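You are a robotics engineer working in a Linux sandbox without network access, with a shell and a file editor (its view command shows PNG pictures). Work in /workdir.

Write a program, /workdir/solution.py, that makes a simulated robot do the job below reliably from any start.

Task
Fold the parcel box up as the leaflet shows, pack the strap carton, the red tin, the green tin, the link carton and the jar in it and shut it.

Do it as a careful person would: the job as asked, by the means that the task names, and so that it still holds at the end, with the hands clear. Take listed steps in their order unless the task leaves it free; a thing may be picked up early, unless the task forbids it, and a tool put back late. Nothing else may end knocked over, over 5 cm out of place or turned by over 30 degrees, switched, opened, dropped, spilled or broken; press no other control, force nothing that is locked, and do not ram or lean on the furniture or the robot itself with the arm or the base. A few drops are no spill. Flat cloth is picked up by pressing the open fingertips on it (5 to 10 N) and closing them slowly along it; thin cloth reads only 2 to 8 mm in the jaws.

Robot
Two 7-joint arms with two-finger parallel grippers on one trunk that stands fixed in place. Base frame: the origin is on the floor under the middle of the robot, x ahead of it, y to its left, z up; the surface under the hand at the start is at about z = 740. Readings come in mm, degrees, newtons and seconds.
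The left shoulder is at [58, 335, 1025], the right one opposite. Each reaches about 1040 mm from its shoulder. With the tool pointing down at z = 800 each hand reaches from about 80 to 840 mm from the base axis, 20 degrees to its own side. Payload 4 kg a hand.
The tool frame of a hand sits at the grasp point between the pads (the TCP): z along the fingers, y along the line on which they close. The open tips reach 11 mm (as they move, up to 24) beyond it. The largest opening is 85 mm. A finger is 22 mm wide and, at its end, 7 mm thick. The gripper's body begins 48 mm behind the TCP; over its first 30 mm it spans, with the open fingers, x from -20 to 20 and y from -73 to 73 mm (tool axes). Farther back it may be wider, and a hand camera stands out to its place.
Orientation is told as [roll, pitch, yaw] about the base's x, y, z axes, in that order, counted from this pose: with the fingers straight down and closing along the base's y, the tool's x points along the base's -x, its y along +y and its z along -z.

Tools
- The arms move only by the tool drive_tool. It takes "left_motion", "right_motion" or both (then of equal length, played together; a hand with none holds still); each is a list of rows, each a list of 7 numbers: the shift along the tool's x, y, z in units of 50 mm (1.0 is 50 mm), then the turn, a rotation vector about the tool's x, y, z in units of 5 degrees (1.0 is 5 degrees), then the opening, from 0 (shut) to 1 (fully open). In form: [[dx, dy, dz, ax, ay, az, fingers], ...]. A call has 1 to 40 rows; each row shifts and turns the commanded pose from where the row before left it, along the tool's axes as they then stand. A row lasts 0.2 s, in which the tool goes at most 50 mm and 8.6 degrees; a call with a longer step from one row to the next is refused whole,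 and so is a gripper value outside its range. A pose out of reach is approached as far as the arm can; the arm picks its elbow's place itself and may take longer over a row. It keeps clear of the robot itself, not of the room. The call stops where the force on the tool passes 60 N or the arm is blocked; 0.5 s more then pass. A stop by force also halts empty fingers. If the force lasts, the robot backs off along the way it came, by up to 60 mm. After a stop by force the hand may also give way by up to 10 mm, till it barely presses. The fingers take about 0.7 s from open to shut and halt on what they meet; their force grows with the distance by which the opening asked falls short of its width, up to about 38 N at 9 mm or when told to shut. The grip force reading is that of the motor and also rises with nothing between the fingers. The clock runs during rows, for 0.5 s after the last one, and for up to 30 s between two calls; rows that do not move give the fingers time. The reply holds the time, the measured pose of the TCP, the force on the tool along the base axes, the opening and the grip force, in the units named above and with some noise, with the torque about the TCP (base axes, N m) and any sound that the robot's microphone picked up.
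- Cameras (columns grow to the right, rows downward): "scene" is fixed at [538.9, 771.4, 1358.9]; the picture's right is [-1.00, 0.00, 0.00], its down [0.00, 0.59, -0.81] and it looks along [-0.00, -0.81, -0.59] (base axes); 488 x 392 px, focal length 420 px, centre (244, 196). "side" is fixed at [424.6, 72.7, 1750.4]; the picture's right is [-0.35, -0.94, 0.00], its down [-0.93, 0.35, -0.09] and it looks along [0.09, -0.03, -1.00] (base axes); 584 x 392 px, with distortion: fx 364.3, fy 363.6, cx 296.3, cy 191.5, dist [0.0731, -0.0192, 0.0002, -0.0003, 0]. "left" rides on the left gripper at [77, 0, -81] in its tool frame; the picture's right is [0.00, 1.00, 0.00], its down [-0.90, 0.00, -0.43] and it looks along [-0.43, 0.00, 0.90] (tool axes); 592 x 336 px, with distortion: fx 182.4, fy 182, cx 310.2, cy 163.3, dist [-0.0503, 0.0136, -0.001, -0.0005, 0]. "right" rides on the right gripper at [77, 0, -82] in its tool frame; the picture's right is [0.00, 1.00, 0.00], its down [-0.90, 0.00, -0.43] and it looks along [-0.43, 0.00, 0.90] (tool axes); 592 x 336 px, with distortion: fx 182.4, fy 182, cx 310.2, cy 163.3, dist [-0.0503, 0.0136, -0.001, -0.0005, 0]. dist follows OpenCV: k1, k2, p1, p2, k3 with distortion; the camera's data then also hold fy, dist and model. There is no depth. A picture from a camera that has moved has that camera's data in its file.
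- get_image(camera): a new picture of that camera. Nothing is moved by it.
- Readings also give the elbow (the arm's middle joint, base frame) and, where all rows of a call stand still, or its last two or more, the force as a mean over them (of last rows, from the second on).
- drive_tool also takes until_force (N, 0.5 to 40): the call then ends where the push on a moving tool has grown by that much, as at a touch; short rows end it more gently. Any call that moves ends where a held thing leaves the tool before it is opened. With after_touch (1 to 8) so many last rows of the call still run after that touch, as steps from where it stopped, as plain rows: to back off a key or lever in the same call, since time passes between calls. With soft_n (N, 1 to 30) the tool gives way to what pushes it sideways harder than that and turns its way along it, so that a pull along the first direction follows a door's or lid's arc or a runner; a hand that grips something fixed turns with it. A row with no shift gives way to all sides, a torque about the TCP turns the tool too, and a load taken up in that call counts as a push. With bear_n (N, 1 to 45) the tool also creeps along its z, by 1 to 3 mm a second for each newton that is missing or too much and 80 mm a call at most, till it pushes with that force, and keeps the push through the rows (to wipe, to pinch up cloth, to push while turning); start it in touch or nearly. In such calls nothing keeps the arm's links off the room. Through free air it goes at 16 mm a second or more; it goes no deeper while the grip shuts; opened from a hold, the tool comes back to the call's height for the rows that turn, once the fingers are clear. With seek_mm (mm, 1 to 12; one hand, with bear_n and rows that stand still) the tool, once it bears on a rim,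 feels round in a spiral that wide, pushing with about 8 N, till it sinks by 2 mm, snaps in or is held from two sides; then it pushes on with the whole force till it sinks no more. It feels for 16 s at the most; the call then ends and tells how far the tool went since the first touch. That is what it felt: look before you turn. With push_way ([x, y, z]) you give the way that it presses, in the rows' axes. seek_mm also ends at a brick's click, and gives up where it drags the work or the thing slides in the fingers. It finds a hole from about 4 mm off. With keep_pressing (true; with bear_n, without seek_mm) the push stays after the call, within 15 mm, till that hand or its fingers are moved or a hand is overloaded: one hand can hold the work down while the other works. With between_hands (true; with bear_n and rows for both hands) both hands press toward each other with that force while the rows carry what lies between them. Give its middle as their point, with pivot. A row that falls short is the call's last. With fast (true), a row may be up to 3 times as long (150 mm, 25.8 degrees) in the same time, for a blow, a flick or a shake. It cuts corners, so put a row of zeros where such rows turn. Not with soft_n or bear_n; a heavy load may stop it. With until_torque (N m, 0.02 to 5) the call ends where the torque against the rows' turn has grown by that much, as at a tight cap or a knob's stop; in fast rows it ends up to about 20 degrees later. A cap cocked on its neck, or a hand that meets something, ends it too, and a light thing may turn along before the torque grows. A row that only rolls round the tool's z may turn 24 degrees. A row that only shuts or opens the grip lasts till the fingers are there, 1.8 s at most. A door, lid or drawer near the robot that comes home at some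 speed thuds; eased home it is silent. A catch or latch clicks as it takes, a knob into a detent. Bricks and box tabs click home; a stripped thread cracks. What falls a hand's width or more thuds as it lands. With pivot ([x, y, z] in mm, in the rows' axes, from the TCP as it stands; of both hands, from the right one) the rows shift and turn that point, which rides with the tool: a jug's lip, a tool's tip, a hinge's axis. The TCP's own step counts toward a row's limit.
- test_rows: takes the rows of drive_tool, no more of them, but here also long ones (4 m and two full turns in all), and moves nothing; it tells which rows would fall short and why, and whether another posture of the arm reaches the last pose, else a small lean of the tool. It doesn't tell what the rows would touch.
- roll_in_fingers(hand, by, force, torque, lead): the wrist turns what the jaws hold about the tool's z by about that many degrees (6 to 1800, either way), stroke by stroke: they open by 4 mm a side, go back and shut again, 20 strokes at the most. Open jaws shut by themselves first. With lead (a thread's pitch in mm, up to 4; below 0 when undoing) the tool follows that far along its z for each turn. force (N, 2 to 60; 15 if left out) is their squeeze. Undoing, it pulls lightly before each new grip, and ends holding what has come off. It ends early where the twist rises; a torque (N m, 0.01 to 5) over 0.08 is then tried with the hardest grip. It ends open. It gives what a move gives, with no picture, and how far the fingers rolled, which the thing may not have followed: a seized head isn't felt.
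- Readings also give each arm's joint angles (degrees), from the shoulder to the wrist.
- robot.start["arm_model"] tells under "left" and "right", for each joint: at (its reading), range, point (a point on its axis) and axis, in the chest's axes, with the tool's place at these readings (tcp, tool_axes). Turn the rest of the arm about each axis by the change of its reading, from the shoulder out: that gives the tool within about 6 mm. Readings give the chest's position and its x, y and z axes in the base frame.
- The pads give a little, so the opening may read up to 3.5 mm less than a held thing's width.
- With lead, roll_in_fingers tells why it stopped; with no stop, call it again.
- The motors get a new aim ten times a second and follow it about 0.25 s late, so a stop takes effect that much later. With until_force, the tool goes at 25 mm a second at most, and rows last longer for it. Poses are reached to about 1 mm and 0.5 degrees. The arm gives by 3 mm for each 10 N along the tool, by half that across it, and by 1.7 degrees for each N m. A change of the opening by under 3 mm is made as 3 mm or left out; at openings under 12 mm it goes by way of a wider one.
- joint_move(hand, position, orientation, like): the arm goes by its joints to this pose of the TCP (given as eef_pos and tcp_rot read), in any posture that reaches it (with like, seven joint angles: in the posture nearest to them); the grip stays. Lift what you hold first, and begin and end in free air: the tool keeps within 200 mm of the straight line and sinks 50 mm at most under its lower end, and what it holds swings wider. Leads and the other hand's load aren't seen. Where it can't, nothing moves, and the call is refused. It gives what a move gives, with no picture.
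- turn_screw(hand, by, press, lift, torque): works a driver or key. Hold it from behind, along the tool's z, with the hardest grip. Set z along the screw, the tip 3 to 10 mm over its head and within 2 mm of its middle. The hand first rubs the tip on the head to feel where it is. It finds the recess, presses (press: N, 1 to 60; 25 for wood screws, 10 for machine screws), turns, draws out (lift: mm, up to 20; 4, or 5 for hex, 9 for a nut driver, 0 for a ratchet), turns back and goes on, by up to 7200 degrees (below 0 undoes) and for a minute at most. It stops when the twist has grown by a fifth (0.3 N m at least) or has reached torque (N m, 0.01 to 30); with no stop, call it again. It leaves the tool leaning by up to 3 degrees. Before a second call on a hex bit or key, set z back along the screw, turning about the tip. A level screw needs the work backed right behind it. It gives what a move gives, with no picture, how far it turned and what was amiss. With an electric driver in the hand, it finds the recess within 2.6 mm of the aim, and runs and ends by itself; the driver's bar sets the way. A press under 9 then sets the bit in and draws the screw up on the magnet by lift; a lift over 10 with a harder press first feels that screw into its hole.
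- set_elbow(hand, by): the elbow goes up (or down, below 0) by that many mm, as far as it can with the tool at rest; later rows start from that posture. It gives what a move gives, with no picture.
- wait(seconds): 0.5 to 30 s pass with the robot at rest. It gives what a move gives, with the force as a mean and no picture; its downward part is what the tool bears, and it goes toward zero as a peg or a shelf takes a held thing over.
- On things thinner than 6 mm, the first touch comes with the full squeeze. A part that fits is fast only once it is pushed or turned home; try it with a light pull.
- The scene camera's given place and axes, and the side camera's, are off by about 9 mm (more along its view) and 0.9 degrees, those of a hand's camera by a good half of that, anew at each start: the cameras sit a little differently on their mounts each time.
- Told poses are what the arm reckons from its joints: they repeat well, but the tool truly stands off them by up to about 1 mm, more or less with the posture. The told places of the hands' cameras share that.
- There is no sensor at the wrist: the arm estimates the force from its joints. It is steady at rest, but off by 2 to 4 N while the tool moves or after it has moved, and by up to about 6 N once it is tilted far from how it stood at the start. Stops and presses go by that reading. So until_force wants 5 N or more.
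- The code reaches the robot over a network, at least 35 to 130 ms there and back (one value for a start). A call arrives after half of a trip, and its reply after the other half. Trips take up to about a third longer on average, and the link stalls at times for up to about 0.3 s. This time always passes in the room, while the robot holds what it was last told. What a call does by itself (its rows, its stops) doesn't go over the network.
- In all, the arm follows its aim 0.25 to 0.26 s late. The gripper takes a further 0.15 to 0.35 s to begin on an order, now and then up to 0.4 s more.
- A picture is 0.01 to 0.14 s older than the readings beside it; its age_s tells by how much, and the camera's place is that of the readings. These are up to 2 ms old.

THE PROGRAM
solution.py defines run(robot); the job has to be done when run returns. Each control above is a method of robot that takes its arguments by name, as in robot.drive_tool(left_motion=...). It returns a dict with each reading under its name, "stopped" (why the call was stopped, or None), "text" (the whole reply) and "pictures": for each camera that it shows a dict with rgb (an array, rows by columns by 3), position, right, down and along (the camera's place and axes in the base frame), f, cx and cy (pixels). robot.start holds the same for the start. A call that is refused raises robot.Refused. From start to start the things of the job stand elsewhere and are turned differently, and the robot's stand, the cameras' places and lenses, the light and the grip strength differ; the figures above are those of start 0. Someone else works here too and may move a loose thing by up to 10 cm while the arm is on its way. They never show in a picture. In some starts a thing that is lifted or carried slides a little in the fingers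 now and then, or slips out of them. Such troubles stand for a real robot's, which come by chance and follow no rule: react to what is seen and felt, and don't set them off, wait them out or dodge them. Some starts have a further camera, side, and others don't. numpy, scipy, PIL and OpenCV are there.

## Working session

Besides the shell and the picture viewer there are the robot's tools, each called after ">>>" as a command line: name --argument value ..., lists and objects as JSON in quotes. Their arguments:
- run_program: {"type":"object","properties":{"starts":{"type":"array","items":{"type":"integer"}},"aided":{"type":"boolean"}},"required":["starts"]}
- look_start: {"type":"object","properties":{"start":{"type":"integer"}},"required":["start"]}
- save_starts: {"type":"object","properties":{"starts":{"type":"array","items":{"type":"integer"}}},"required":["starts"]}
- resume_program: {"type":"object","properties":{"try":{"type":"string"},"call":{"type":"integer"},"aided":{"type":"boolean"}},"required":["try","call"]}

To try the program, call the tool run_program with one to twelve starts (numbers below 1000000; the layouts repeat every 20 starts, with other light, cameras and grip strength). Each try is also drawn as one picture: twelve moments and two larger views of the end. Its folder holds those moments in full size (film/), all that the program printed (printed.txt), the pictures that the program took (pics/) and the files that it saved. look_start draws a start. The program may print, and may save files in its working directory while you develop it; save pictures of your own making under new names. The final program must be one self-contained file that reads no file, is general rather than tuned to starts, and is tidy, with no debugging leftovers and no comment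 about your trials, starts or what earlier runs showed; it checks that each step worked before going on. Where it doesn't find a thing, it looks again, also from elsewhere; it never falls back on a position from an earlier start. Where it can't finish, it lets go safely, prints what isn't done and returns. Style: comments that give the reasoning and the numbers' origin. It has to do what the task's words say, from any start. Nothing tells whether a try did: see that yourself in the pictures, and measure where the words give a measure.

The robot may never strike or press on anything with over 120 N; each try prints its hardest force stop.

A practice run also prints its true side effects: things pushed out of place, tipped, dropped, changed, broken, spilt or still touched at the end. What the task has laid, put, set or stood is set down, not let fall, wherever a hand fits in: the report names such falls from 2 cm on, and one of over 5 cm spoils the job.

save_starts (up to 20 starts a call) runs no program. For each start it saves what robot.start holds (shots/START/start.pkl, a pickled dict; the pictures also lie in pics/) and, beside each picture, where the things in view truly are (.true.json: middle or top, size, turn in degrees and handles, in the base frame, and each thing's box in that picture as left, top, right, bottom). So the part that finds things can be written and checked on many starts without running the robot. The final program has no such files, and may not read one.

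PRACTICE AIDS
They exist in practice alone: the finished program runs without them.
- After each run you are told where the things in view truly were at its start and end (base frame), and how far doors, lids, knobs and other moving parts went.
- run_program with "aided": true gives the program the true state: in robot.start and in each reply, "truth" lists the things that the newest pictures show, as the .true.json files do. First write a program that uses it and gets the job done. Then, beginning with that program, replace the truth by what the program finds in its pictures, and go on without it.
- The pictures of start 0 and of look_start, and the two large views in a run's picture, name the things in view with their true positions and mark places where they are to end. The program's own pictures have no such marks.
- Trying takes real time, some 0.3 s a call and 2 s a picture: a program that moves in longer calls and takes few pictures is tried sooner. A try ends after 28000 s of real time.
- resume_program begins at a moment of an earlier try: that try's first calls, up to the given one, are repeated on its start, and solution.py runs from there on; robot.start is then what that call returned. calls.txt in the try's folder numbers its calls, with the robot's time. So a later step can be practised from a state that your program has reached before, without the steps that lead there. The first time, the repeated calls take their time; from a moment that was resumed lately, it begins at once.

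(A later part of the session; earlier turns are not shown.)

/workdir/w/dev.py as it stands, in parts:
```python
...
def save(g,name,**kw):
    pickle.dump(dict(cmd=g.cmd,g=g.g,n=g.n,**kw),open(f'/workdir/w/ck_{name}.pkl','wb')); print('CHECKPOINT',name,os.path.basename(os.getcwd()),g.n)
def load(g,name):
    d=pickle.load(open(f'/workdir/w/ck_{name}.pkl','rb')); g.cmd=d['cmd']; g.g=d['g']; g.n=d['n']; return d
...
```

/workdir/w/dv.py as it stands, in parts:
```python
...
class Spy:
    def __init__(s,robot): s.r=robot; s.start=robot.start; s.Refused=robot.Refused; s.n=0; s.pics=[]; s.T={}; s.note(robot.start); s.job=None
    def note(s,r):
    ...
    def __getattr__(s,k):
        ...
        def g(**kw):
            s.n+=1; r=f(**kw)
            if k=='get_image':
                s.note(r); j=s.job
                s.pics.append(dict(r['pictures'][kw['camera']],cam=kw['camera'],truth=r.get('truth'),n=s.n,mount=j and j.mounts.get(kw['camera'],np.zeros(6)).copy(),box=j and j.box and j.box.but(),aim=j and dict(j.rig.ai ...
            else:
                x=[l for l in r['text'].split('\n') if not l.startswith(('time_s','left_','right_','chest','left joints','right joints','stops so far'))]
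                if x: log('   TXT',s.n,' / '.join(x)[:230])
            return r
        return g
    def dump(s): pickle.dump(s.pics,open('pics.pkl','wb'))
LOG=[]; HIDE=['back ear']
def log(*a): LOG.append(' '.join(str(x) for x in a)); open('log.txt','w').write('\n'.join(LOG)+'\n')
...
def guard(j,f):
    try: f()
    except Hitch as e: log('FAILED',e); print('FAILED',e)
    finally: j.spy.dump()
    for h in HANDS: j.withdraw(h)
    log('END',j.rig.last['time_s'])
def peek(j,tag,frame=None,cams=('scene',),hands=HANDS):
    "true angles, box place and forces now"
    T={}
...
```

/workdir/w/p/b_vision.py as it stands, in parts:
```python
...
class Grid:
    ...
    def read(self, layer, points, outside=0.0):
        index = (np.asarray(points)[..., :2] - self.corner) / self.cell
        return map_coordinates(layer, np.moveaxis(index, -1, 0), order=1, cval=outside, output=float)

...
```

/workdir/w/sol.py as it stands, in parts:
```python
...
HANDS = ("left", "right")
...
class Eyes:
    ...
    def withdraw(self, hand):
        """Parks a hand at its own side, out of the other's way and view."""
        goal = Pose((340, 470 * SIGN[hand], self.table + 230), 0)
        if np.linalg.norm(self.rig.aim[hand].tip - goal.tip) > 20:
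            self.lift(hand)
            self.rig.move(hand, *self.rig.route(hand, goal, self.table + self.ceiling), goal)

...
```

```bash
cd /workdir/w; ./lq 075
```

```text
== /workdir/runs/075_start20
STEP 16 call 397 t=964 packing the jar []
   TXT 406 the right upper arm leant on something, up to 62 N / hardest press of base, trunk or arm so far: 57 N / stopped in row 24 (right hand): the arm was blocked (upper arm on something outside); the commanded pose is now the measured o
 HITCH stopped in row 24 (right hand): the arm was blocked (upper arm on something outside); the commanded pose is now the measured one ['line 1261, in find', 'line 1239, in overview', 'line 731, in look']
   TXT 407 hardest press of base, trunk or arm so far: 57 N
   TXT 409 hardest press of base, trunk or arm so far: 57 N
  pic66 n410 share 1.00 box [425.1  -4.1] 269.0 err [-1.1  1.9] 0.0
 RETRY 1
   TXT 411 hardest press of base, trunk or arm so far: 57 N
  inbox pic67 False off [144.2 279.3] 0 tilt 0
   TXT 413 hardest press of base, trunk or arm so far: 57 N
   TXT 414 hardest press of base, trunk or arm so far: 57 N
   TXT 416 hardest press of base, trunk or arm so far: 57 N
   TXT 418 hardest press of base, trunk or arm so far: 57 N
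   TXT 420 hardest press of base, trunk or arm so far: 57 N
   TXT 421 the right upper arm leant on something, up to 55 N / hardest press of base, trunk or arm so far: 57 N
   TXT 423 the right upper arm leant on something, up to 44 N / hardest press of base, trunk or arm so far: 57 N
   TXT 425 hardest press of base, trunk or arm so far: 57 N
   TXT 427 hardest press of base, trunk or arm so far: 57 N
   TXT 428 hardest press of base, trunk or arm so far: 57 N
   TXT 430 hardest press of base, trunk or arm so far: 57 N
   TXT 432 hardest press of base, trunk or arm so far: 57 N
   TXT 434 hardest press of base, trunk or arm so far: 57 N
   TXT 435 hardest press of base, trunk or arm so far: 57 N
   TXT 437 hardest press of base, trunk or arm so far: 57 N
   TXT 439 hardest press of base, trunk or arm so far: 57 N
   TXT 441 right hand out of reach, approached as far as the arm can: row 13 (row 13: joint 1 at its end (1 is at the shoulder); short by 8.0 mm and 5.0 degrees) / hardest press of base, trunk or arm so far: 57 N
 HITCH a pose is out of reach ['line 1374, in stow', 'line 1300, in pick', 'line 693, in travel']
   TXT 442 right hand out of reach, approached as far as the arm can: row 4 (row 4: joint 1 at its end (1 is at the shoulder); short by 10.0 mm and 1.0 degrees) / hardest press of base, trunk or arm so far: 57 N
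   TXT 443 right hand out of reach, approached as far as the arm can: row 2 (row 2: joint 1 at its end (1 is at the shoulder); short by 30.0 mm and 5.0 degrees) / hardest press of base, trunk or arm so far: 57 N
   TXT 444 right hand out of reach, approached as far as the arm can: row 2 (row 2: joint 1 at its end (1 is at the shoulder); short by 30.0 mm and 5.0 degrees) / hardest press of base, trunk or arm so far: 57 N
FAILED packing the jar did not work
   TXT 445 the right upper arm leant on something, up to 45 N / hardest press of base, trunk or arm so far: 57 N / stopped in row 8 (right hand): the arm was blocked (upper arm on something outside); the commanded pose is now the measured on
== /workdir/runs/075_start21
STEP 5 call 121 t=348 sliding the box []
   TXT 122 the right upper arm leant on something, up to 21 N / stopped in row 10 (right hand): the arm was blocked; the commanded pose is now the measured one
 HITCH stopped in row 10 (right hand): the arm was blocked; the commanded pose is now the measured one ['line 1011, in slide', 'line 1001, in map_room', 'line 715, in withdraw']
   TXT 123 the right upper arm leant on something, up to 7 N
  pic17 n126 share 1.00 box [ 503.6 -126.5] 67.8 err [-0.7  0.3] 0.2 BE-=87(82)
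 RETRY 1
   TXT 127 the right upper arm leant on something, up to 26 N
   TXT 128 the right upper arm leant on something, up to 14 N
   TXT 144 right hand out of reach, approached as far as the arm can: row 6 (row 6: joint 1 at its end (1 is at the shoulder); short by 3.0 mm and 0.0 degrees)
 HITCH a pose is out of reach ['line 1028, in slide', 'line 792, in locate', 'line 731, in look']
   TXT 145 right hand out of reach, approached as far as the arm can: row 2 (row 2: joint 1 at its end (1 is at the shoulder); short by 20.0 mm and 0.0 degrees)
   TXT 146 right hand out of reach, approached as far as the arm can: row 2 (row 2: joint 1 at its end (1 is at the shoulder); short by 19.0 mm and 0.0 degrees)
   TXT 147 right hand out of reach, approached as far as the arm can: row 2 (row 2: joint 1 at its end (1 is at the shoulder); short by 38.0 mm and 1.0 degrees)
FAILED sliding the box did not work
   TXT 148 the right upper arm leant on something, up to 17 N / stopped in row 14 (right hand): the arm was blocked (upper arm on something outside); the commanded pose is now the measured one
== /workdir/runs/075_start22
STEP 17 call 398 t=962 shutting the lid []
  pic62 n443 share 1.00 box [423.9  14.1] 272.3 err [0.1 0.1] -0.3 back=89(87) lid=93(94)
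END 1081.8
== /workdir/runs/075_start23
STEP 10 call 270 t=668 folding the flap []
 HITCH the card's edge did not come up ['line 1120, in fold_flap', 'line 911, in crease']
  pic35 n302 share 0.98 box [664.1 -70. ] 91.1 err [-1.  -0.9] -0.1 flap=0
 RETRY 1
STEP 11 call 330 t=794 raising the back wall []
   TXT 352 left hand out of reach, approached as far as the arm can: row 3 (row 3: joint 4 at its end (1 is at the shoulder); short by 25.0 mm and 0.0 degrees)
 HITCH a pose is out of reach ['line 1182, in raise_back', 'line 789, in locate', 'line 715, in withdraw']
   TXT 355 left hand out of reach, approached as far as the arm can: row 1 (row 1: joint 4 at its end (1 is at the shoulder); short by 19.0 mm and 0.0 degrees)
   TXT 358 left hand out of reach, approached as far as the arm can: row 1 (row 1: joint 4 at its end (1 is at the shoulder); short by 23.0 mm and 0.0 degrees)
   TXT 361 left hand out of reach, approached as far as the arm can: row 1 (row 1: joint 4 at its end (1 is at the shoulder); short by 10.0 mm and 0.0 degrees)
   TXT 364 left hand out of reach, approached as far as the arm can: row 1 (row 1: joint 4 at its end (1 is at the shoulder); short by 23.0 mm and 0.0 degrees)
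FAILED raising the back wall did not work
   TXT 367 left hand out of reach, approached as far as the arm can: row 1 (row 1: joint 4 at its end (1 is at the shoulder); short by 11.0 mm and 0.0 degrees)
== /workdir/runs/075_start24
STEP 7 call 179 t=482 sliding the box []
   TXT 180 the right upper arm leant on something, up to 54 N / hardest press of base, trunk or arm so far: 32 N / stopped in row 11 (right hand): the arm was blocked (upper arm on something outside); the commanded pose is now the measured o
 HITCH stopped in row 11 (right hand): the arm was blocked (upper arm on something outside); the commanded pose is now the measured one ['line 1011, in slide', 'line 1001, in map_room', 'line 715, in withdraw']
   TXT 181 hardest press of base, trunk or arm so far: 32 N
   TXT 183 hardest press of base, trunk or arm so far: 32 N
  pic25 n184 share 1.00 box [507.8 -10.1] 270.6 err [-1.1  0.2] -0.6
 RETRY 1
   TXT 185 the right upper arm leant on something, up to 37 N / hardest press of base, trunk or arm so far: 32 N / stopped in row 11 (right hand): the arm was blocked (upper arm on something outside); the commanded pose is now the measured o
 HITCH stopped in row 11 (right hand): the arm was blocked (upper arm on something outside); the commanded pose is now the measured one ['line 1011, in slide', 'line 1001, in map_room', 'line 715, in withdraw']
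   TXT 186 hardest press of base, trunk or arm so far: 32 N
   TXT 188 hardest press of base, trunk or arm so far: 32 N
  pic27 n189 share 1.00 box [507.9 -10.3] 270.5 err [-1.3  0.1] -0.5
 RETRY 2
   TXT 190 the right upper arm leant on something, up to 31 N / hardest press of base, trunk or arm so far: 32 N / stopped in row 12 (right hand): the arm was blocked; the commanded pose is now the measured one
 HITCH stopped in row 12 (right hand): the arm was blocked; the commanded pose is now the measured one ['line 1011, in slide', 'line 1001, in map_room', 'line 715, in withdraw']
   TXT 191 the right upper arm leant on something, up to 7 N / hardest press of base, trunk or arm so far: 32 N
   TXT 193 hardest press of base, trunk or arm so far: 32 N
  pic29 n194 share 1.00 box [507.9 -10.3] 270.5 err [-1.3  0.1] -0.5
 RETRY 3
   TXT 195 the right upper arm leant on something, up to 47 N / hardest press of base, trunk or arm so far: 34 N / stopped in row 13 (right hand): the arm was blocked (upper arm on something outside); the commanded pose is now the measured o
 HITCH stopped in row 13 (right hand): the arm was blocked (upper arm on something outside); the commanded pose is now the measured one ['line 1011, in slide', 'line 1001, in map_room', 'line 715, in withdraw']
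   TXT 196 hardest press of base, trunk or arm so far: 34 N
   TXT 198 hardest press of base, trunk or arm so far: 34 N
  pic31 n199 share 1.00 box [508.2 -10.5] 270.6 err [-1.5 -0.2] -0.6
 RETRY 4
   TXT 200 hardest press of base, trunk or arm so far: 34 N
   TXT 201 hardest press of base, trunk or arm so far: 34 N
   TXT 203 hardest press of base, trunk or arm so far: 34 N
   TXT 205 hardest press of base, trunk or arm so far: 34 N
   TXT 206 hardest press of base, trunk or arm so far: 34 N
   TXT 208 hardest press of base, trunk or arm so far: 34 N
   TXT 210 hardest press of base, trunk or arm so far: 34 N
   TXT 211 hardest press of base, trunk or arm so far: 34 N
   TXT 212 hardest press of base, trunk or arm so far: 34 N
   TXT 213 hardest press of base, trunk or arm so far: 34 N
   TXT 214 hardest press of base, trunk or arm so far: 34 N
   TXT 215 hardest press of base, trunk or arm so far: 34 N
   TXT 216 hardest press of base, trunk or arm so far: 34 N
   TXT 218 hardest press of base, trunk or arm so far: 34 N
STEP 8 call 219 t=563 folding a wing [-1]
   TXT 220 the right upper arm leant on something, up to 26 N / hardest press of base, trunk or arm so far: 34 N / stopped in row 12 (right hand): the arm was blocked (upper arm on something outside); the commanded pose is now the measured o
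 HITCH stopped in row 12 (right hand): the arm was blocked (upper arm on something outside); the commanded pose is now the measured one ['line 1102, in fold_wing', 'line 842, in begin', 'line 715, in withdraw']
   TXT 221 hardest press of base, trunk or arm so far: 34 N
   TXT 223 hardest press of base, trunk or arm so far: 34 N
  pic39 n224 share 1.00 box [407.6  -9. ] 270.5 err [-1.   0.4] -0.5
 RETRY 1
   TXT 225 the right upper arm leant on something, up to 21 N / hardest press of base, trunk or arm so far: 34 N / stopped in row 12 (right hand): the arm was blocked; the commanded pose is now the measured one
 HITCH stopped in row 12 (right hand): the arm was blocked; the commanded pose is now the measured one ['line 1102, in fold_wing', 'line 842, in begin', 'line 715, in withdraw']
   TXT 226 the right upper arm leant on something, up to 7 N / hardest press of base, trunk or arm so far: 34 N
   TXT 228 hardest press of base, trunk or arm so far: 34 N
  pic41 n229 share 1.00 box [407.4  -9.2] 270.5 err [-1.2  0.6] -0.5
 RETRY 2
   TXT 230 the right upper arm leant on something, up to 38 N / hardest press of base, trunk or arm so far: 38 N
   TXT 231 the right upper arm leant on something, up to 36 N / hardest press of base, trunk or arm so far: 38 N
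   TXT 232 the right upper arm leant on something, up to 18 N / hardest press of base, trunk or arm so far: 38 N
   TXT 233 the right upper arm leant on something, up to 48 N / hardest press of base, trunk or arm so far: 42 N / stopped in row 3 (right hand): the arm was blocked (upper arm on something outside); the commanded pose is now the measured on
 HITCH stopped in row 3 (right hand): the arm was blocked (upper arm on something outside); the commanded pose is now the measured one ['line 925, in hold_across', 'line 848, in hold', 'line 693, in travel']
   TXT 234 hardest press of base, trunk or arm so far: 42 N
   TXT 235 hardest press of base, trunk or arm so far: 42 N
   TXT 237 hardest press of base, trunk or arm so far: 42 N
  pic43 n238 share 1.00 box [407.6  -9.2] 270.5 err [-1.1  0.4] -0.5
 RETRY 3
   TXT 239 hardest press of base, trunk or arm so far: 42 N
   TXT 240 hardest press of base, trunk or arm so far: 42 N
   TXT 241 hardest press of base, trunk or arm so far: 42 N
   TXT 242 hardest press of base, trunk or arm so far: 42 N
   TXT 243 hardest press of base, trunk or arm so far: 42 N
   TXT 244 hardest press of base, trunk or arm so far: 42 N
   TXT 245 hardest press of base, trunk or arm so far: 42 N
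   TXT 246 hardest press of base, trunk or arm so far: 42 N
   TXT 247 hardest press of base, trunk or arm so far: 42 N
   TXT 248 hardest press of base, trunk or arm so far: 42 N
   TXT 249 hardest press of base, trunk or arm so far: 42 N
   TXT 250 hardest press of base, trunk or arm so far: 42 N
   TXT 251 hardest press of base, trunk or arm so far: 42 N
   TXT 252 hardest press of base, trunk or arm so far: 42 N
   TXT 253 hardest press of base, trunk or arm so far: 42 N
   TXT 254 hardest press of base, trunk or arm so far: 42 N
   TXT 255 hardest press of base, trunk or arm so far: 42 N
   TXT 256 hardest press of base, trunk or arm so far: 42 N
   TXT 257 hardest press of base, trunk or arm so far: 42 N
   TXT 258 hardest press of base, trunk or arm so far: 42 N
   TXT 259 hardest press of base, trunk or arm so far: 42 N
   TXT 260 hardest press of base, trunk or arm so far: 42 N
   TXT 262 hardest press of base, trunk or arm so far: 42 N
STEP 9 call 263 t=660 folding a wing [1]
   TXT 264 hardest press of base, trunk or arm so far: 42 N
   TXT 265 hardest press of base, trunk or arm so far: 42 N
   TXT 266 hardest press of base, trunk or arm so far: 42 N
   TXT 267 hardest press of base, trunk or arm so far: 42 N
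   TXT 268 hardest press of base, trunk or arm so far: 42 N
   TXT 269 hardest press of base, trunk or arm so far: 42 N
   TXT 270 hardest press of base, trunk or arm so far: 42 N
   TXT 271 hardest press of base, trunk or arm so far: 42 N
   TXT 272 hardest press of base, trunk or arm so far: 42 N
   TXT 273 hardest press of base, trunk or arm so far: 42 N
   TXT 274 hardest press of base, trunk or arm so far: 42 N
   TXT 275 hardest press of base, trunk or arm so far: 42 N
   TXT 276 hardest press of base, trunk or arm so far: 42 N
   TXT 277 hardest press of base, trunk or arm so far: 42 N
   TXT 278 hardest press of base, trunk or arm so far: 42 N
   TXT 279 hardest press of base, trunk or arm so far: 42 N
   TXT 280 hardest press of base, trunk or arm so far: 42 N
   TXT 281 hardest press of base, trunk or arm so far: 42 N
   TXT 282 hardest press of base, trunk or arm so far: 42 N
   TXT 283 hardest press of base, trunk or arm so far: 42 N
   TXT 284 hardest press of base, trunk or arm so far: 42 N
   TXT 285 hardest press of base, trunk or arm so far: 42 N
   TXT 286 hardest press of base, trunk or arm so far: 42 N
< truncated lines 179-492 >
... far: 47 N
   TXT 349 hardest press of base, trunk or arm so far: 47 N
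   TXT 350 hardest press of base, trunk or arm so far: 47 N
   TXT 351 hardest press of base, trunk or arm so far: 47 N
   TXT 352 hardest press of base, trunk or arm so far: 47 N
   TXT 353 hardest press of base, trunk or arm so far: 47 N
   TXT 354 hardest press of base, trunk or arm so far: 47 N
   TXT 355 hardest press of base, trunk or arm so far: 47 N
   TXT 356 hardest press of base, trunk or arm so far: 47 N
   TXT 357 hardest press of base, trunk or arm so far: 47 N
   TXT 358 hardest press of base, trunk or arm so far: 47 N
   TXT 359 hardest press of base, trunk or arm so far: 47 N
   TXT 360 hardest press of base, trunk or arm so far: 47 N
   TXT 361 hardest press of base, trunk or arm so far: 47 N
   TXT 362 hardest press of base, trunk or arm so far: 47 N
   TXT 364 hardest press of base, trunk or arm so far: 47 N
STEP 11 call 365 t=868 raising the back wall []
   TXT 366 hardest press of base, trunk or arm so far: 47 N
   TXT 367 hardest press of base, trunk or arm so far: 47 N
   TXT 368 hardest press of base, trunk or arm so far: 47 N
   TXT 369 hardest press of base, trunk or arm so far: 47 N
   TXT 370 hardest press of base, trunk or arm so far: 47 N
   TXT 371 hardest press of base, trunk or arm so far: 47 N
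   TXT 372 hardest press of base, trunk or arm so far: 47 N
   TXT 373 hardest press of base, trunk or arm so far: 47 N
   TXT 374 hardest press of base, trunk or arm so far: 47 N
   TXT 375 hardest press of base, trunk or arm so far: 47 N
   TXT 376 hardest press of base, trunk or arm so far: 47 N
   TXT 377 hardest press of base, trunk or arm so far: 47 N
   TXT 378 hardest press of base, trunk or arm so far: 47 N
   TXT 379 hardest press of base, trunk or arm so far: 47 N
   TXT 380 hardest press of base, trunk or arm so far: 47 N
   TXT 381 hardest press of base, trunk or arm so far: 47 N
   TXT 382 hardest press of base, trunk or arm so far: 47 N
   TXT 383 hardest press of base, trunk or arm so far: 47 N
   TXT 384 hardest press of base, trunk or arm so far: 47 N
   TXT 385 hardest press of base, trunk or arm so far: 47 N
   TXT 386 hardest press of base, trunk or arm so far: 47 N
   TXT 387 hardest press of base, trunk or arm so far: 47 N
   TXT 388 hardest press of base, trunk or arm so far: 47 N
   TXT 389 hardest press of base, trunk or arm so far: 47 N
   TXT 391 hardest press of base, trunk or arm so far: 47 N
STEP 12 call 392 t=943 packing the strap carton []
   TXT 393 hardest press of base, trunk or arm so far: 47 N
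   TXT 394 hardest press of base, trunk or arm so far: 47 N
   TXT 396 hardest press of base, trunk or arm so far: 47 N
   TXT 398 hardest press of base, trunk or arm so far: 47 N
   TXT 400 hardest press of base, trunk or arm so far: 47 N
   TXT 401 hardest press of base, trunk or arm so far: 47 N
   TXT 403 hardest press of base, trunk or arm so far: 47 N
   TXT 405 hardest press of base, trunk or arm so far: 47 N
   TXT 407 hardest press of base, trunk or arm so far: 47 N
   TXT 408 hardest press of base, trunk or arm so far: 47 N
   TXT 409 hardest press of base, trunk or arm so far: 47 N
   TXT 411 hardest press of base, trunk or arm so far: 47 N
   TXT 412 hardest press of base, trunk or arm so far: 47 N
   TXT 413 hardest press of base, trunk or arm so far: 47 N
   TXT 414 hardest press of base, trunk or arm so far: 47 N
   TXT 415 hardest press of base, trunk or arm so far: 47 N
   TXT 417 hardest press of base, trunk or arm so far: 47 N
   TXT 419 hardest press of base, trunk or arm so far: 47 N
   TXT 420 hardest press of base, trunk or arm so far: 47 N
   TXT 421 hardest press of base, trunk or arm so far: 47 N
STEP 13 call 422 t=1010 packing the red tin []
   TXT 423 hardest press of base, trunk or arm so far: 47 N
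   TXT 424 hardest press of base, trunk or arm so far: 47 N
   TXT 425 hardest press of base, trunk or arm so far: 47 N
   TXT 427 hardest press of base, trunk or arm so far: 47 N
   TXT 428 hardest press of base, trunk or arm so far: 47 N
   TXT 429 hardest press of base, trunk or arm so far: 47 N
   TXT 430 hardest press of base, trunk or arm so far: 47 N
   TXT 431 hardest press of base, trunk or arm so far: 47 N
   TXT 432 hardest press of base, trunk or arm so far: 47 N
   TXT 434 hardest press of base, trunk or arm so far: 47 N
   TXT 436 hardest press of base, trunk or arm so far: 47 N
   TXT 437 hardest press of base, trunk or arm so far: 47 N
   TXT 438 hardest press of base, trunk or arm so far: 47 N
STEP 14 call 439 t=1038 packing the green tin []
   TXT 440 hardest press of base, trunk or arm so far: 47 N
   TXT 441 hardest press of base, trunk or arm so far: 47 N
   TXT 442 hardest press of base, trunk or arm so far: 47 N
   TXT 444 hardest press of base, trunk or arm so far: 47 N
   TXT 445 hardest press of base, trunk or arm so far: 47 N
   TXT 446 hardest press of base, trunk or arm so far: 47 N
   TXT 447 hardest press of base, trunk or arm so far: 47 N
   TXT 448 hardest press of base, trunk or arm so far: 47 N
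   TXT 450 hardest press of base, trunk or arm so far: 47 N
   TXT 452 hardest press of base, trunk or arm so far: 47 N
   TXT 453 hardest press of base, trunk or arm so far: 47 N
   TXT 454 hardest press of base, trunk or arm so far: 47 N
STEP 15 call 455 t=1066 packing the link carton []
   TXT 456 hardest press of base, trunk or arm so far: 47 N
   TXT 457 hardest press of base, trunk or arm so far: 47 N
   TXT 458 hardest press of base, trunk or arm so far: 47 N
   TXT 460 hardest press of base, trunk or arm so far: 47 N
   TXT 461 hardest press of base, trunk or arm so far: 47 N
   TXT 462 hardest press of base, trunk or arm so far: 47 N
   TXT 463 hardest press of base, trunk or arm so far: 47 N
   TXT 464 hardest press of base, trunk or arm so far: 47 N
   TXT 465 hardest press of base, trunk or arm so far: 47 N
   TXT 467 hardest press of base, trunk or arm so far: 47 N
   TXT 469 hardest press of base, trunk or arm so far: 47 N
   TXT 470 hardest press of base, trunk or arm so far: 47 N
   TXT 471 hardest press of base, trunk or arm so far: 47 N
STEP 16 call 472 t=1102 packing the jar []
   TXT 473 hardest press of base, trunk or arm so far: 47 N
   TXT 474 hardest press of base, trunk or arm so far: 47 N
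   TXT 475 hardest press of base, trunk or arm so far: 47 N
   TXT 477 hardest press of base, trunk or arm so far: 47 N
   TXT 478 hardest press of base, trunk or arm so far: 47 N
   TXT 479 hardest press of base, trunk or arm so far: 47 N
   TXT 480 hardest press of base, trunk or arm so far: 47 N
   TXT 481 hardest press of base, trunk or arm so far: 47 N
   TXT 483 hardest press of base, trunk or arm so far: 47 N
   TXT 485 hardest press of base, trunk or arm so far: 47 N
   TXT 486 hardest press of base, trunk or arm so far: 47 N
   TXT 487 hardest press of base, trunk or arm so far: 47 N
STEP 17 call 488 t=1132 shutting the lid []
   TXT 489 hardest press of base, trunk or arm so far: 47 N
   TXT 490 hardest press of base, trunk or arm so far: 47 N
   TXT 491 hardest press of base, trunk or arm so far: 47 N
   TXT 492 hardest press of base, trunk or arm so far: 47 N
   TXT 493 hardest press of base, trunk or arm so far: 47 N
   TXT 494 hardest press of base, trunk or arm so far: 47 N
   TXT 495 hardest press of base, trunk or arm so far: 47 N
   TXT 496 hardest press of base, trunk or arm so far: 47 N
   TXT 497 hardest press of base, trunk or arm so far: 47 N
   TXT 498 hardest press of base, trunk or arm so far: 47 N
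   TXT 499 hardest press of base, trunk or arm so far: 47 N
   TXT 500 hardest press of base, trunk or arm so far: 47 N
   TXT 502 hardest press of base, trunk or arm so far: 47 N
   TXT 504 hardest press of base, trunk or arm so far: 47 N
   TXT 505 hardest press of base, trunk or arm so far: 47 N
   TXT 506 hardest press of base, trunk or arm so far: 47 N
   TXT 507 hardest press of base, trunk or arm so far: 47 N
   TXT 508 hardest press of base, trunk or arm so far: 47 N
   TXT 509 hardest press of base, trunk or arm so far: 47 N
   TXT 510 hardest press of base, trunk or arm so far: 47 N
   TXT 511 hardest press of base, trunk or arm so far: 47 N
   TXT 512 hardest press of base, trunk or arm so far: 47 N
   TXT 513 hardest press of base, trunk or arm so far: 47 N
   TXT 514 hardest press of base, trunk or arm so far: 47 N
   TXT 515 hardest press of base, trunk or arm so far: 47 N
   TXT 516 hardest press of base, trunk or arm so far: 47 N
   TXT 517 hardest press of base, trunk or arm so far: 47 N
   TXT 518 hardest press of base, trunk or arm so far: 47 N
   TXT 519 hardest press of base, trunk or arm so far: 47 N
   TXT 520 hardest press of base, trunk or arm so far: 47 N
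   TXT 521 hardest press of base, trunk or arm so far: 47 N
   TXT 522 hardest press of base, trunk or arm so far: 47 N
   TXT 523 hardest press of base, trunk or arm so far: 47 N
   TXT 524 hardest press of base, trunk or arm so far: 47 N
   TXT 525 hardest press of base, trunk or arm so far: 47 N
   TXT 526 hardest press of base, trunk or arm so far: 47 N
   TXT 527 hardest press of base, trunk or arm so far: 47 N
   TXT 529 hardest press of base, trunk or arm so far: 47 N
  pic82 n530 share 0.97 box [421.   -3.8] 270.4 err [-0.8  4. ] -0.4 flap=90(21) back=45 lid=60(54)

 RETRY 1
   TXT 531 hardest press of base, trunk or arm so far: 47 N
   TXT 532 hardest press of base, trunk or arm so far: 47 N
   TXT 533 hardest press of base, trunk or arm so far: 47 N
   TXT 534 hardest press of base, trunk or arm so far: 47 N
   TXT 535 hardest press of base, trunk or arm so far: 47 N
   TXT 536 hardest press of base, trunk or arm so far: 47 N
   TXT 537 hardest press of base, trunk or arm so far: 47 N
   TXT 538 hardest press of base, trunk or arm so far: 47 N
   TXT 539 hardest press of base, trunk or arm so far: 47 N
   TXT 540 hardest press of base, trunk or arm so far: 47 N
   TXT 541 hardest press of base, trunk or arm so far: 47 N
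   TXT 542 hardest press of base, trunk or arm so far: 47 N
   TXT 543 hardest press of base, trunk or arm so far: 47 N
   TXT 544 hardest press of base, trunk or arm so far: 47 N
   TXT 545 hardest press of base, trunk or arm so far: 47 N
   TXT 546 hardest press of base, trunk or arm so far: 47 N
   TXT 547 hardest press of base, trunk or arm so far: 47 N
   TXT 548 hardest press of base, trunk or arm so far: 47 N
   TXT 549 hardest press of base, trunk or arm so far: 47 N
   TXT 550 hardest press of base, trunk or arm so far: 47 N
   TXT 551 hardest press of base, trunk or arm so far: 47 N
   TXT 552 hardest press of base, trunk or arm so far: 47 N
   TXT 553 hardest press of base, trunk or arm so far: 47 N
   TXT 554 hardest press of base, trunk or arm so far: 47 N
   TXT 555 hardest press of base, trunk or arm so far: 47 N
   TXT 557 hardest press of base, trunk or arm so far: 47 N
  pic84 n558 share 0.96 box [414.4  -6.5] 271.3 err [-0.5  1.6] -0.3 BE+=84(88) flap=89(-31) back=48 lid=58(55)
 RETRY 2
   TXT 559 hardest press of base, trunk or arm so far: 47 N
   TXT 560 hardest press of base, trunk or arm so far: 47 N
   TXT 561 hardest press of base, trunk or arm so far: 47 N
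   TXT 562 hardest press of base, trunk or arm so far: 47 N
   TXT 563 hardest press of base, trunk or arm so far: 47 N
   TXT 564 hardest press of base, trunk or arm so far: 47 N
   TXT 565 hardest press of base, trunk or arm so far: 47 N / stopped in row 26 (right hand): the force on the tool passed its limit at 72 N (the readings are from after the stop); the commanded pose is now the measured one
 HITCH stopped in row 26 (right hand): the force on the tool passed its limit at 72 N (the readings are from after the stop); the commanded pose is now the measured one ['line 1427, in shut', 'line 1405, in tuck_flap']
   TXT 566 hardest press of base, trunk or arm so far: 47 N
   TXT 567 hardest press of base, trunk or arm so far: 47 N
   TXT 568 hardest press of base, trunk or arm so far: 47 N
   TXT 569 hardest press of base, trunk or arm so far: 47 N
   TXT 571 hardest press of base, trunk or arm so far: 47 N
  pic86 n572 share 0.96 box [399.7 -13.5] 264.1 err [-0.8  2.2] -0.1 W+=92(84) flap=89(-29) back=49 lid=59(56)
 RETRY 3
   TXT 573 hardest press of base, trunk or arm so far: 47 N
   TXT 574 hardest press of base, trunk or arm so far: 47 N
   TXT 575 hardest press of base, trunk or arm so far: 47 N
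   TXT 576 hardest press of base, trunk or arm so far: 47 N
   TXT 577 hardest press of base, trunk or arm so far: 47 N
   TXT 578 hardest press of base, trunk or arm so far: 47 N
   TXT 579 hardest press of base, trunk or arm so far: 47 N
   TXT 580 hardest press of base, trunk or arm so far: 47 N / stopped in row 26 (right hand): the force on the tool passed its limit at 73 N (the readings are from after the stop); the commanded pose is now the measured one
 HITCH stopped in row 26 (right hand): the force on the tool passed its limit at 73 N (the readings are from after the stop); the commanded pose is now the measured one ['line 1427, in shut', 'line 1405, in tuck_flap']
   TXT 581 hardest press of base, trunk or arm so far: 47 N
   TXT 582 hardest press of base, trunk or arm so far: 47 N
   TXT 583 hardest press of base, trunk or arm so far: 47 N
   TXT 584 hardest press of base, trunk or arm so far: 47 N
   TXT 586 hardest press of base, trunk or arm so far: 47 N
  pic88 n587 share 0.96 box [385.  -17.9] 257.3 err [-0.4  1.9] -0.3 W+=92(85) flap=89(-28) back=49 lid=59(56)
 RETRY 4
   TXT 588 hardest press of base, trunk or arm so far: 47 N
   TXT 589 hardest press of base, trunk or arm so far: 47 N
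   TXT 590 hardest press of base, trunk or arm so far: 47 N
   TXT 591 hardest press of base, trunk or arm so far: 47 N
   TXT 592 hardest press of base, trunk or arm so far: 47 N
   TXT 593 hardest press of base, trunk or arm so far: 47 N
   TXT 594 hardest press of base, trunk or arm so far: 47 N
   TXT 595 hardest press of base, trunk or arm so far: 47 N / stopped in row 22 (right hand): the force on the tool passed its limit at 61 N (the readings are from after the stop); the commanded pose is now the measured one
 HITCH stopped in row 22 (right hand): the force on the tool passed its limit at 61 N (the readings are from after the stop); the commanded pose is now the measured one ['line 1427, in shut', 'line 1405, in tuck_flap']
FAILED shutting the lid did not work
   TXT 596 hardest press of base, trunk or arm so far: 47 N
   TXT 597 hardest press of base, trunk or arm so far: 47 N
   TXT 598 hardest press of base, trunk or arm so far: 47 N
   TXT 599 hardest press of base, trunk or arm so far: 47 N

END 1402.5
== /workdir/runs/075_start26
STEP 15 call 376 t=924 packing the green tin []
  inbox pic58 True off [ 0.4 -4.3] 0 tilt 0
STEP 18 call 426 t=1021 shutting the lid []
  pic68 n469 share 1.00 box [537.7  -2.8] 87.2 err [ 0.9 -2.2] -0.2 BE-=85(89) back=89 lid=86(94)
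END 1146.2
```

```bash
cd /workdir/w; python3 - <<'E'
s=open('dv.py').read()
s=s.replace("'right joints','stops so far'))]","'right joints','stops so far','hardest press'))]")
s=s.replace("            else:\n                x=[l","            else:\n                s.J.append((s.n,k,{h:(r[h+'_joint angles'],r[h+'_elbow'],r[h+'_eef_pos'],r[h+'_tcp_rot']) for h in HANDS}))\n                x=[l")
s=s.replace("s.n=0; s.pics=[];","s.n=0; s.pics=[]; s.J=[];").replace("def dump(s): pickle.dump(s.pics,open('pics.pkl','wb'))","def dump(s): pickle.dump(s.pics,open('pics.pkl','wb')); pickle.dump(s.J,open('J.pkl','wb'))")
s=s.replace("    for h in HANDS: j.withdraw(h)\n","    try:\n        for h in HANDS: j.withdraw(h)\n    except Hitch as e: log('HITCH at end',e)\n")
open('dv.py','w').write(s)
E
sed -i "s/    if 'changed by as much/    if 'hardest press' in l and 'leant' not in l and 'stopped' not in l: continue\n    if 'changed by as much/" lq
python3 - <<'E'
from PIL import Image
import glob
a=Image.open('/workdir/runs/075_start21/film.png'); print(a.size)
w,h=a.size
a.crop((0,h-int(h*0.42),w,h)).resize((1200,int(h*0.42*1200/w))).save('/workdir/w/a.png')
import pickle
d=pickle.load(open('/workdir/shots/1/start.pkl','rb'))
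for h in('left','right'): print(h,d['arm_model'][h]['range'],d[h+'_joint angles'])
print([(p,a) for p,a in zip(d['arm_model']['right']['point'],d['arm_model']['right']['axis'])][:4])
E
```

```text
(1280, 1000)
left [[-175.0, 175.0], [-126.0, 126.0], [-175.0, 175.0], [2.0, 145.0], [-175.0, 175.0], [-117.0, 117.0], [-175.0, 175.0]] [25.1, 20.7, -25.9, 87.8, 9.2, 73.5, 127.8]
right [[-175.0, 175.0], [-126.0, 126.0], [-175.0, 175.0], [2.0, 145.0], [-175.0, 175.0], [-117.0, 117.0], [-175.0, 175.0]] [28.4, 18.7, 59.3, 85.6, -16.1, 84.7, -149.0]
[([60.0, -330.0, -128.4], [0.0, 0.0, 1.0]), ([62.6, -334.7, 0.0], [-0.4762, 0.8793, 0.0]), ([124.9, -308.2, 199.3], [-0.2819, -0.1527, -0.9472]), ([187.2, -270.8, 396.8], [0.4732, 0.8367, -0.2757])]
```

View /workdir/w/a.png

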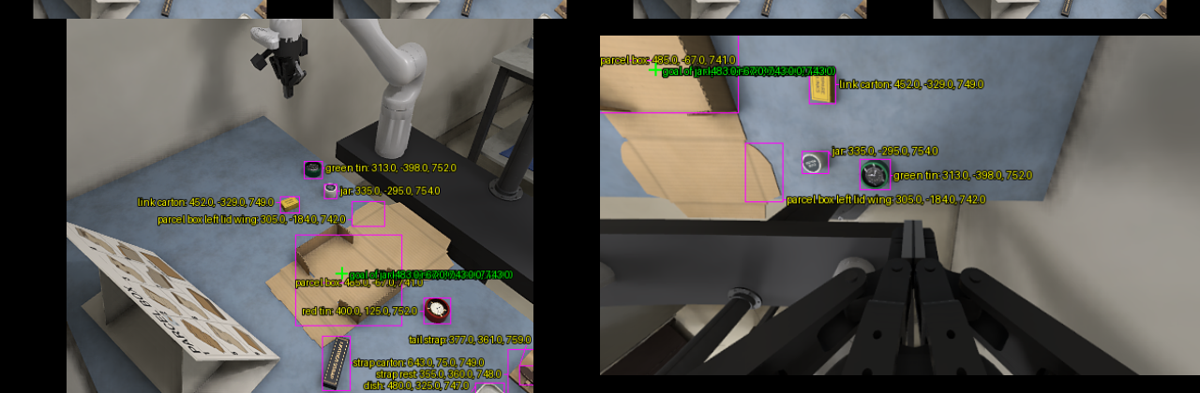

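```bash
cd /workdir/w; ./mk "" "" "j.slide=lambda *a: (_ for _ in ()).throw(SystemExit)"
```

```text
(no output)
```

>>> run_program --starts '[21]' --aided true

```text
start 21: the program ran to its end; ended at 350 s after 122 calls; force stops 0; side effects: none; picture: runs/076_start21/film.png
truly, at the start (base frame, mm): parcel box middle [499.0, -126.0, 741.0], turned 68.0 degrees; strap carton middle [643.0, 75.0, 749.0], turned 33.0 degrees; parcel box inside top [497.0, -125.0, 743.0], turned 68.0 degrees; red tin middle [400.0, 125.0, 752.0], turned 15.0 degrees; green tin middle [313.0, -398.0, 752.0], turned -61.0 degrees; link carton middle [452.0, -329.0, 749.0], turned 171.0 degrees; jar middle [335.0, -295.0, 754.0], turned 106.0 degrees; parcel box right lid wing middle [377.0, 51.0, 741.0], turned to 0.0 degrees (shut 90.0, open 0.0); parcel box right back ear middle [463.0, 27.0, 741.0], turned to 0.0 degrees (shut 90.0, open 0.0); parcel box left side middle [451.0, -244.0, 741.0], turned to 0.0 degrees (shut 90.0, open 0.0); parcel box lid middle [335.0, -60.0, 741.0], turned to -0.0 degrees (shut 90.0, open 0.0); parcel box left front ear middle [537.0, -279.0, 741.0], turned to -0.0 degrees (shut 90.0, open 0.0); parcel box lid flap middle [260.0, -29.0, 741.0], turned to 0.0 degrees (shut 90.0, open 0.0); parcel box back wall middle [414.0, -92.0, 741.0], turned to -0.0 degrees (shut 90.0, open 0.0); parcel box left back ear middle [367.0, -210.0, 741.0], turned to 0.0 degrees (shut 90.0, open 0.0); parcel box right side middle [547.0, -7.0, 741.0], turned to 0.0 degrees (shut 90.0, open 0.0)
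truly, at the end (base frame, mm): parcel box middle [502.0, -127.0, 741.0], turned 68.0 degrees; strap carton middle [643.0, 75.0, 749.0], turned 33.0 degrees; parcel box inside top [500.0, -127.0, 743.0], turned 68.0 degrees; red tin middle [400.0, 125.0, 752.0], turned 15.0 degrees; green tin middle [313.0, -398.0, 752.0], turned -61.0 degrees; link carton middle [452.0, -329.0, 749.0], turned 171.0 degrees; jar middle [335.0, -295.0, 754.0], turned 106.0 degrees; parcel box left back ear middle [407.0, -178.0, 763.0], turned to 81.5 degrees (shut 90.0, open 0.0); parcel box left side middle [463.0, -226.0, 763.0], turned to 89.5 degrees (shut 90.0, open 0.0); parcel box left front ear middle [535.0, -226.0, 763.0], turned to 85.8 degrees (shut 90.0, open 0.0); parcel box back wall middle [418.0, -94.0, 741.0], turned to 0.0 degrees (shut 90.0, open 0.0); sanding block middle [360.0, 490.0, 751.0], turned -10.0 degrees; parcel box right back ear middle [470.0, -24.0, 765.0], turned to 84.5 degrees (shut 90.0, open 0.0); parcel box front wall middle [586.0, -161.0, 742.0], turned to 0.0 degrees (shut 90.0, open 0.0); tail strap middle [377.0, 361.0, 759.0], turned -90.0 degrees; buckle strap middle [333.0, 363.0, 759.0], turned -90.0 degrees
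truly, parts that move: parcel box right lid wing turns from 90 (shut) to 0 (open) degrees: 0 at the start, 0 to 0 on the way, -0 at the end; parcel box right back ear turns from 90 (shut) to 0 (open) degrees: 0 at the start, -25.9 to 145.2 on the way, 84.5 at the end; parcel box left side turns from 90 (shut) to 0 (open) degrees: 0 at the start, 0 to 152.4 on the way, 89.5 at the end; parcel box lid turns from 90 (shut) to 0 (open) degrees: -0 at the start, -0 to -0 on the way, -0 at the end; parcel box left front ear turns from 90 (shut) to 0 (open) degrees: -0 at the start, -51.1 to 147.3 on the way, 85.8 at the end; parcel box lid flap turns from 90 (shut) to 0 (open) degrees: 0 at the start, 0 to 0 on the way, 0 at the end; parcel box back wall turns from 90 (shut) to 0 (open) degrees: -0 at the start, -0 to 0.2 on the way, 0 at the end; parcel box left back ear turns from 90 (shut) to 0 (open) degrees: 0 at the start, -51 to 140.6 on the way, 81.5 at the end
```

```bash
cd /workdir/w; cat > jj.py <<'E'
import pickle,glob,sys,numpy as np
d=sorted(glob.glob(f'/workdir/runs/{sys.argv[1]}*'))[0]; h=sys.argv[2]; J=pickle.load(open(d+'/J.pkl','rb')); last=None
S=np.array([60,335*(1 if h=='left' else -1),1025.])
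for n,k,r in J:
    q,e,p,o=map(np.array,r[h])
    if last is None or np.abs(q-last)[:3].max()>float(sys.argv[3]): print(n,q.round().astype(int).tolist(),'elbow',(e-S).round().astype(int).tolist(),'tcp',p.round().astype(int).tolist()); last=q
E
python3 jj.py 076 right 14
```

```text
1 [121, -40, 79, 96, 39, 92, 136] elbow [147, -216, 326] tcp [431, -331, 1060]
2 [175, -51, 133, 99, 46, 52, -62] elbow [324, -9, 269] tcp [496, -120, 794]
5 [168, -33, 116, 93, 31, 74, -58] elbow [223, -26, 356] tcp [440, -101, 989]
7 [162, -54, 96, 102, 55, 78, 22] elbow [322, -90, 254] tcp [448, -123, 908]
9 [165, -58, 80, 91, 58, 98, 88] elbow [347, -74, 225] tcp [448, -102, 988]
11 [175, -35, 125, 96, 31, 66, -138] elbow [235, 0, 349] tcp [441, -86, 940]
13 [90, -47, 70, 114, 44, 88, -31] elbow [12, -301, 289] tcp [339, -470, 996]
23 [135, -42, 103, 115, 47, 63, -75] elbow [205, -181, 317] tcp [432, -287, 896]
29 [148, -53, 121, 120, 66, 50, -90] elbow [290, -159, 257] tcp [438, -278, 770]
44 [175, -50, 106, 80, 48, 84, -67] elbow [320, -9, 273] tcp [497, -53, 960]
46 [150, -43, 96, 102, 44, 77, -64] elbow [252, -126, 310] tcp [443, -183, 960]
48 [92, -50, 68, 113, 45, 90, -34] elbow [22, -315, 272] tcp [340, -470, 995]
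50 [138, -83, 94, 123, 92, 59, -14] elbow [315, -268, 57] tcp [478, -172, 771]
68 [175, -53, 102, 81, 51, 86, -69] elbow [331, -13, 259] tcp [496, -52, 959]
70 [150, -47, 92, 102, 48, 81, -68] elbow [270, -137, 290] tcp [443, -182, 959]
72 [95, -56, 64, 114, 48, 96, -39] elbow [41, -337, 242] tcp [341, -470, 994]
74 [138, -89, 88, 123, 94, 67, -14] elbow [318, -270, 13] tcp [479, -174, 770]
95 [174, -57, 95, 81, 57, 91, -73] elbow [348, -19, 235] tcp [495, -53, 959]
97 [150, -53, 85, 102, 53, 86, -73] elbow [294, -148, 259] tcp [443, -183, 959]
99 [134, -54, 90, 115, 57, 76, -88] elbow [245, -229, 250] tcp [432, -286, 894]
103 [147, -52, 119, 103, 53, 59, -162] elbow [283, -159, 265] tcp [519, -286, 824]
104 [153, -72, 103, 104, 75, 74, -40] elbow [359, -166, 139] tcp [510, -212, 772]
107 [147, -68, 88, 128, 71, 79, -26] elbow [330, -198, 164] tcp [369, -225, 822]
109 [158, -61, 111, 117, 71, 60, -162] elbow [345, -119, 207] tcp [431, -179, 772]
111 [157, -61, 94, 120, 67, 72, -95] elbow [341, -129, 208] tcp [387, -162, 835]
119 [174, -58, 94, 80, 58, 92, -74] elbow [353, -23, 228] tcp [497, -54, 960]
121 [150, -55, 83, 102, 54, 88, -74] elbow [302, -153, 247] tcp [444, -183, 959]
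```

```bash
cd /workdir/w; for s in 24 25 20 22 26; do echo == $s; awk '/STEP .*flap/{p=1} /STEP .*packing/{p=0} /STEP .*shutting/{p=1} p' ../runs/075_start$s/log.txt | grep "pic" | cut -c1-130 | head -8; done
```

```text
== 24
  pic49 n324 share 1.00 box [417.7  -9.2] 270.3 err [-1.2  0.3] -0.3 flap=0
  pic51 n354 share 1.00 box [425.4 -10.4] 270.4 err [-1.4  0.6] -0.4 flap=0
  pic53 n385 share 1.00 box [432.8 -11.9] 270.6 err [-0.9  0.2] -0.6 flap=0
  pic55 n417 share 1.00 box [439.4 -13.2] 270.8 err [-1.2  0.6] 0.2 flap=0
== 25
  pic49 n318 share 1.00 box [417.3  -3.7] 271.1 err [-0.7  0.8] -0.1 FE+=95(90) flap=0
  pic51 n323 share 1.00 box [417.2  -3.8] 271.0 err [-0.8  0.8] -0.0 FE+=95(90) flap=0
  pic53 n328 share 1.00 box [417.1  -3.6] 271.0 err [-0.6  0.9] -0.0 FE+=95(90) flap=0
  pic55 n365 share 1.00 box [423.   -3.4] 270.8 err [-1.4  1. ] -0.8 flap=72(73)
  pic57 n392 share 1.00 box [422.3  -2. ] 271.1 err [-1.   0.7] -0.1 back=42 lid=0(0)
  pic80 n503 share 1.00 box [424.4  -2.8] 270.3 err [-0.8 -1.4] -0.3 back=49 lid=37(35)
  pic82 n530 share 0.97 box [421.   -3.8] 270.4 err [-0.8  4. ] -0.4 flap=90(21) back=45 lid=60(54)
  pic84 n558 share 0.96 box [414.4  -6.5] 271.3 err [-0.5  1.6] -0.3 BE+=84(88) flap=89(-31) back=48 lid=58(55)
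== 20
  pic35 n278 share 1.00 box [426.7  -4.6] 268.9 err [-1.6  1.2] 0.1 flap=71(72)
  pic37 n303 share 1.00 box [425.2  -4.1] 269.0 err [-1.1  1.8] -0.0 back=42 lid=1(0)
== 22
  pic35 n273 share 1.00 box [422.7   9.7] 270.9 err [-1.3  0.3] 0.1 flap=71(72)
  pic37 n299 share 1.00 box [422.9  10.6] 271.1 err [-0.3  1.1] -0.1 back=43(43) lid=0(0)
  pic60 n415 share 1.00 box [423.6  13. ] 272.0 err [-0.  -0.6] 0.0 back=48(50) lid=38(35)
  pic62 n443 share 1.00 box [423.9  14.1] 272.3 err [0.1 0.1] -0.3 back=89(87) lid=93(94)
== 26
  pic35 n280 share 1.00 box [618.   37.4] 89.2 err [0.6 0.1] -0.2 flap=72(70)
  pic37 n307 share 1.00 box [620.9  37.1] 89.4 err [0.8 1.9] -0.4 back=38 lid=7(3)
  pic41 n316 share 1.00 box [619.9  37.1] 89.3 err [0.9 0.9] -0.3
  pic43 n328 share 1.00 box [540.2  -3.7] 89.0 err [0.6 1.2] 0.0
  pic66 n441 share 1.00 box [538.   -3.1] 88.2 err [ 0.2 -2. ] -0.2 back=52 lid=33(35)
  pic68 n469 share 1.00 box [537.7  -2.8] 87.2 err [ 0.9 -2.2] -0.2 BE-=85(89) back=89 lid=86(94)
```

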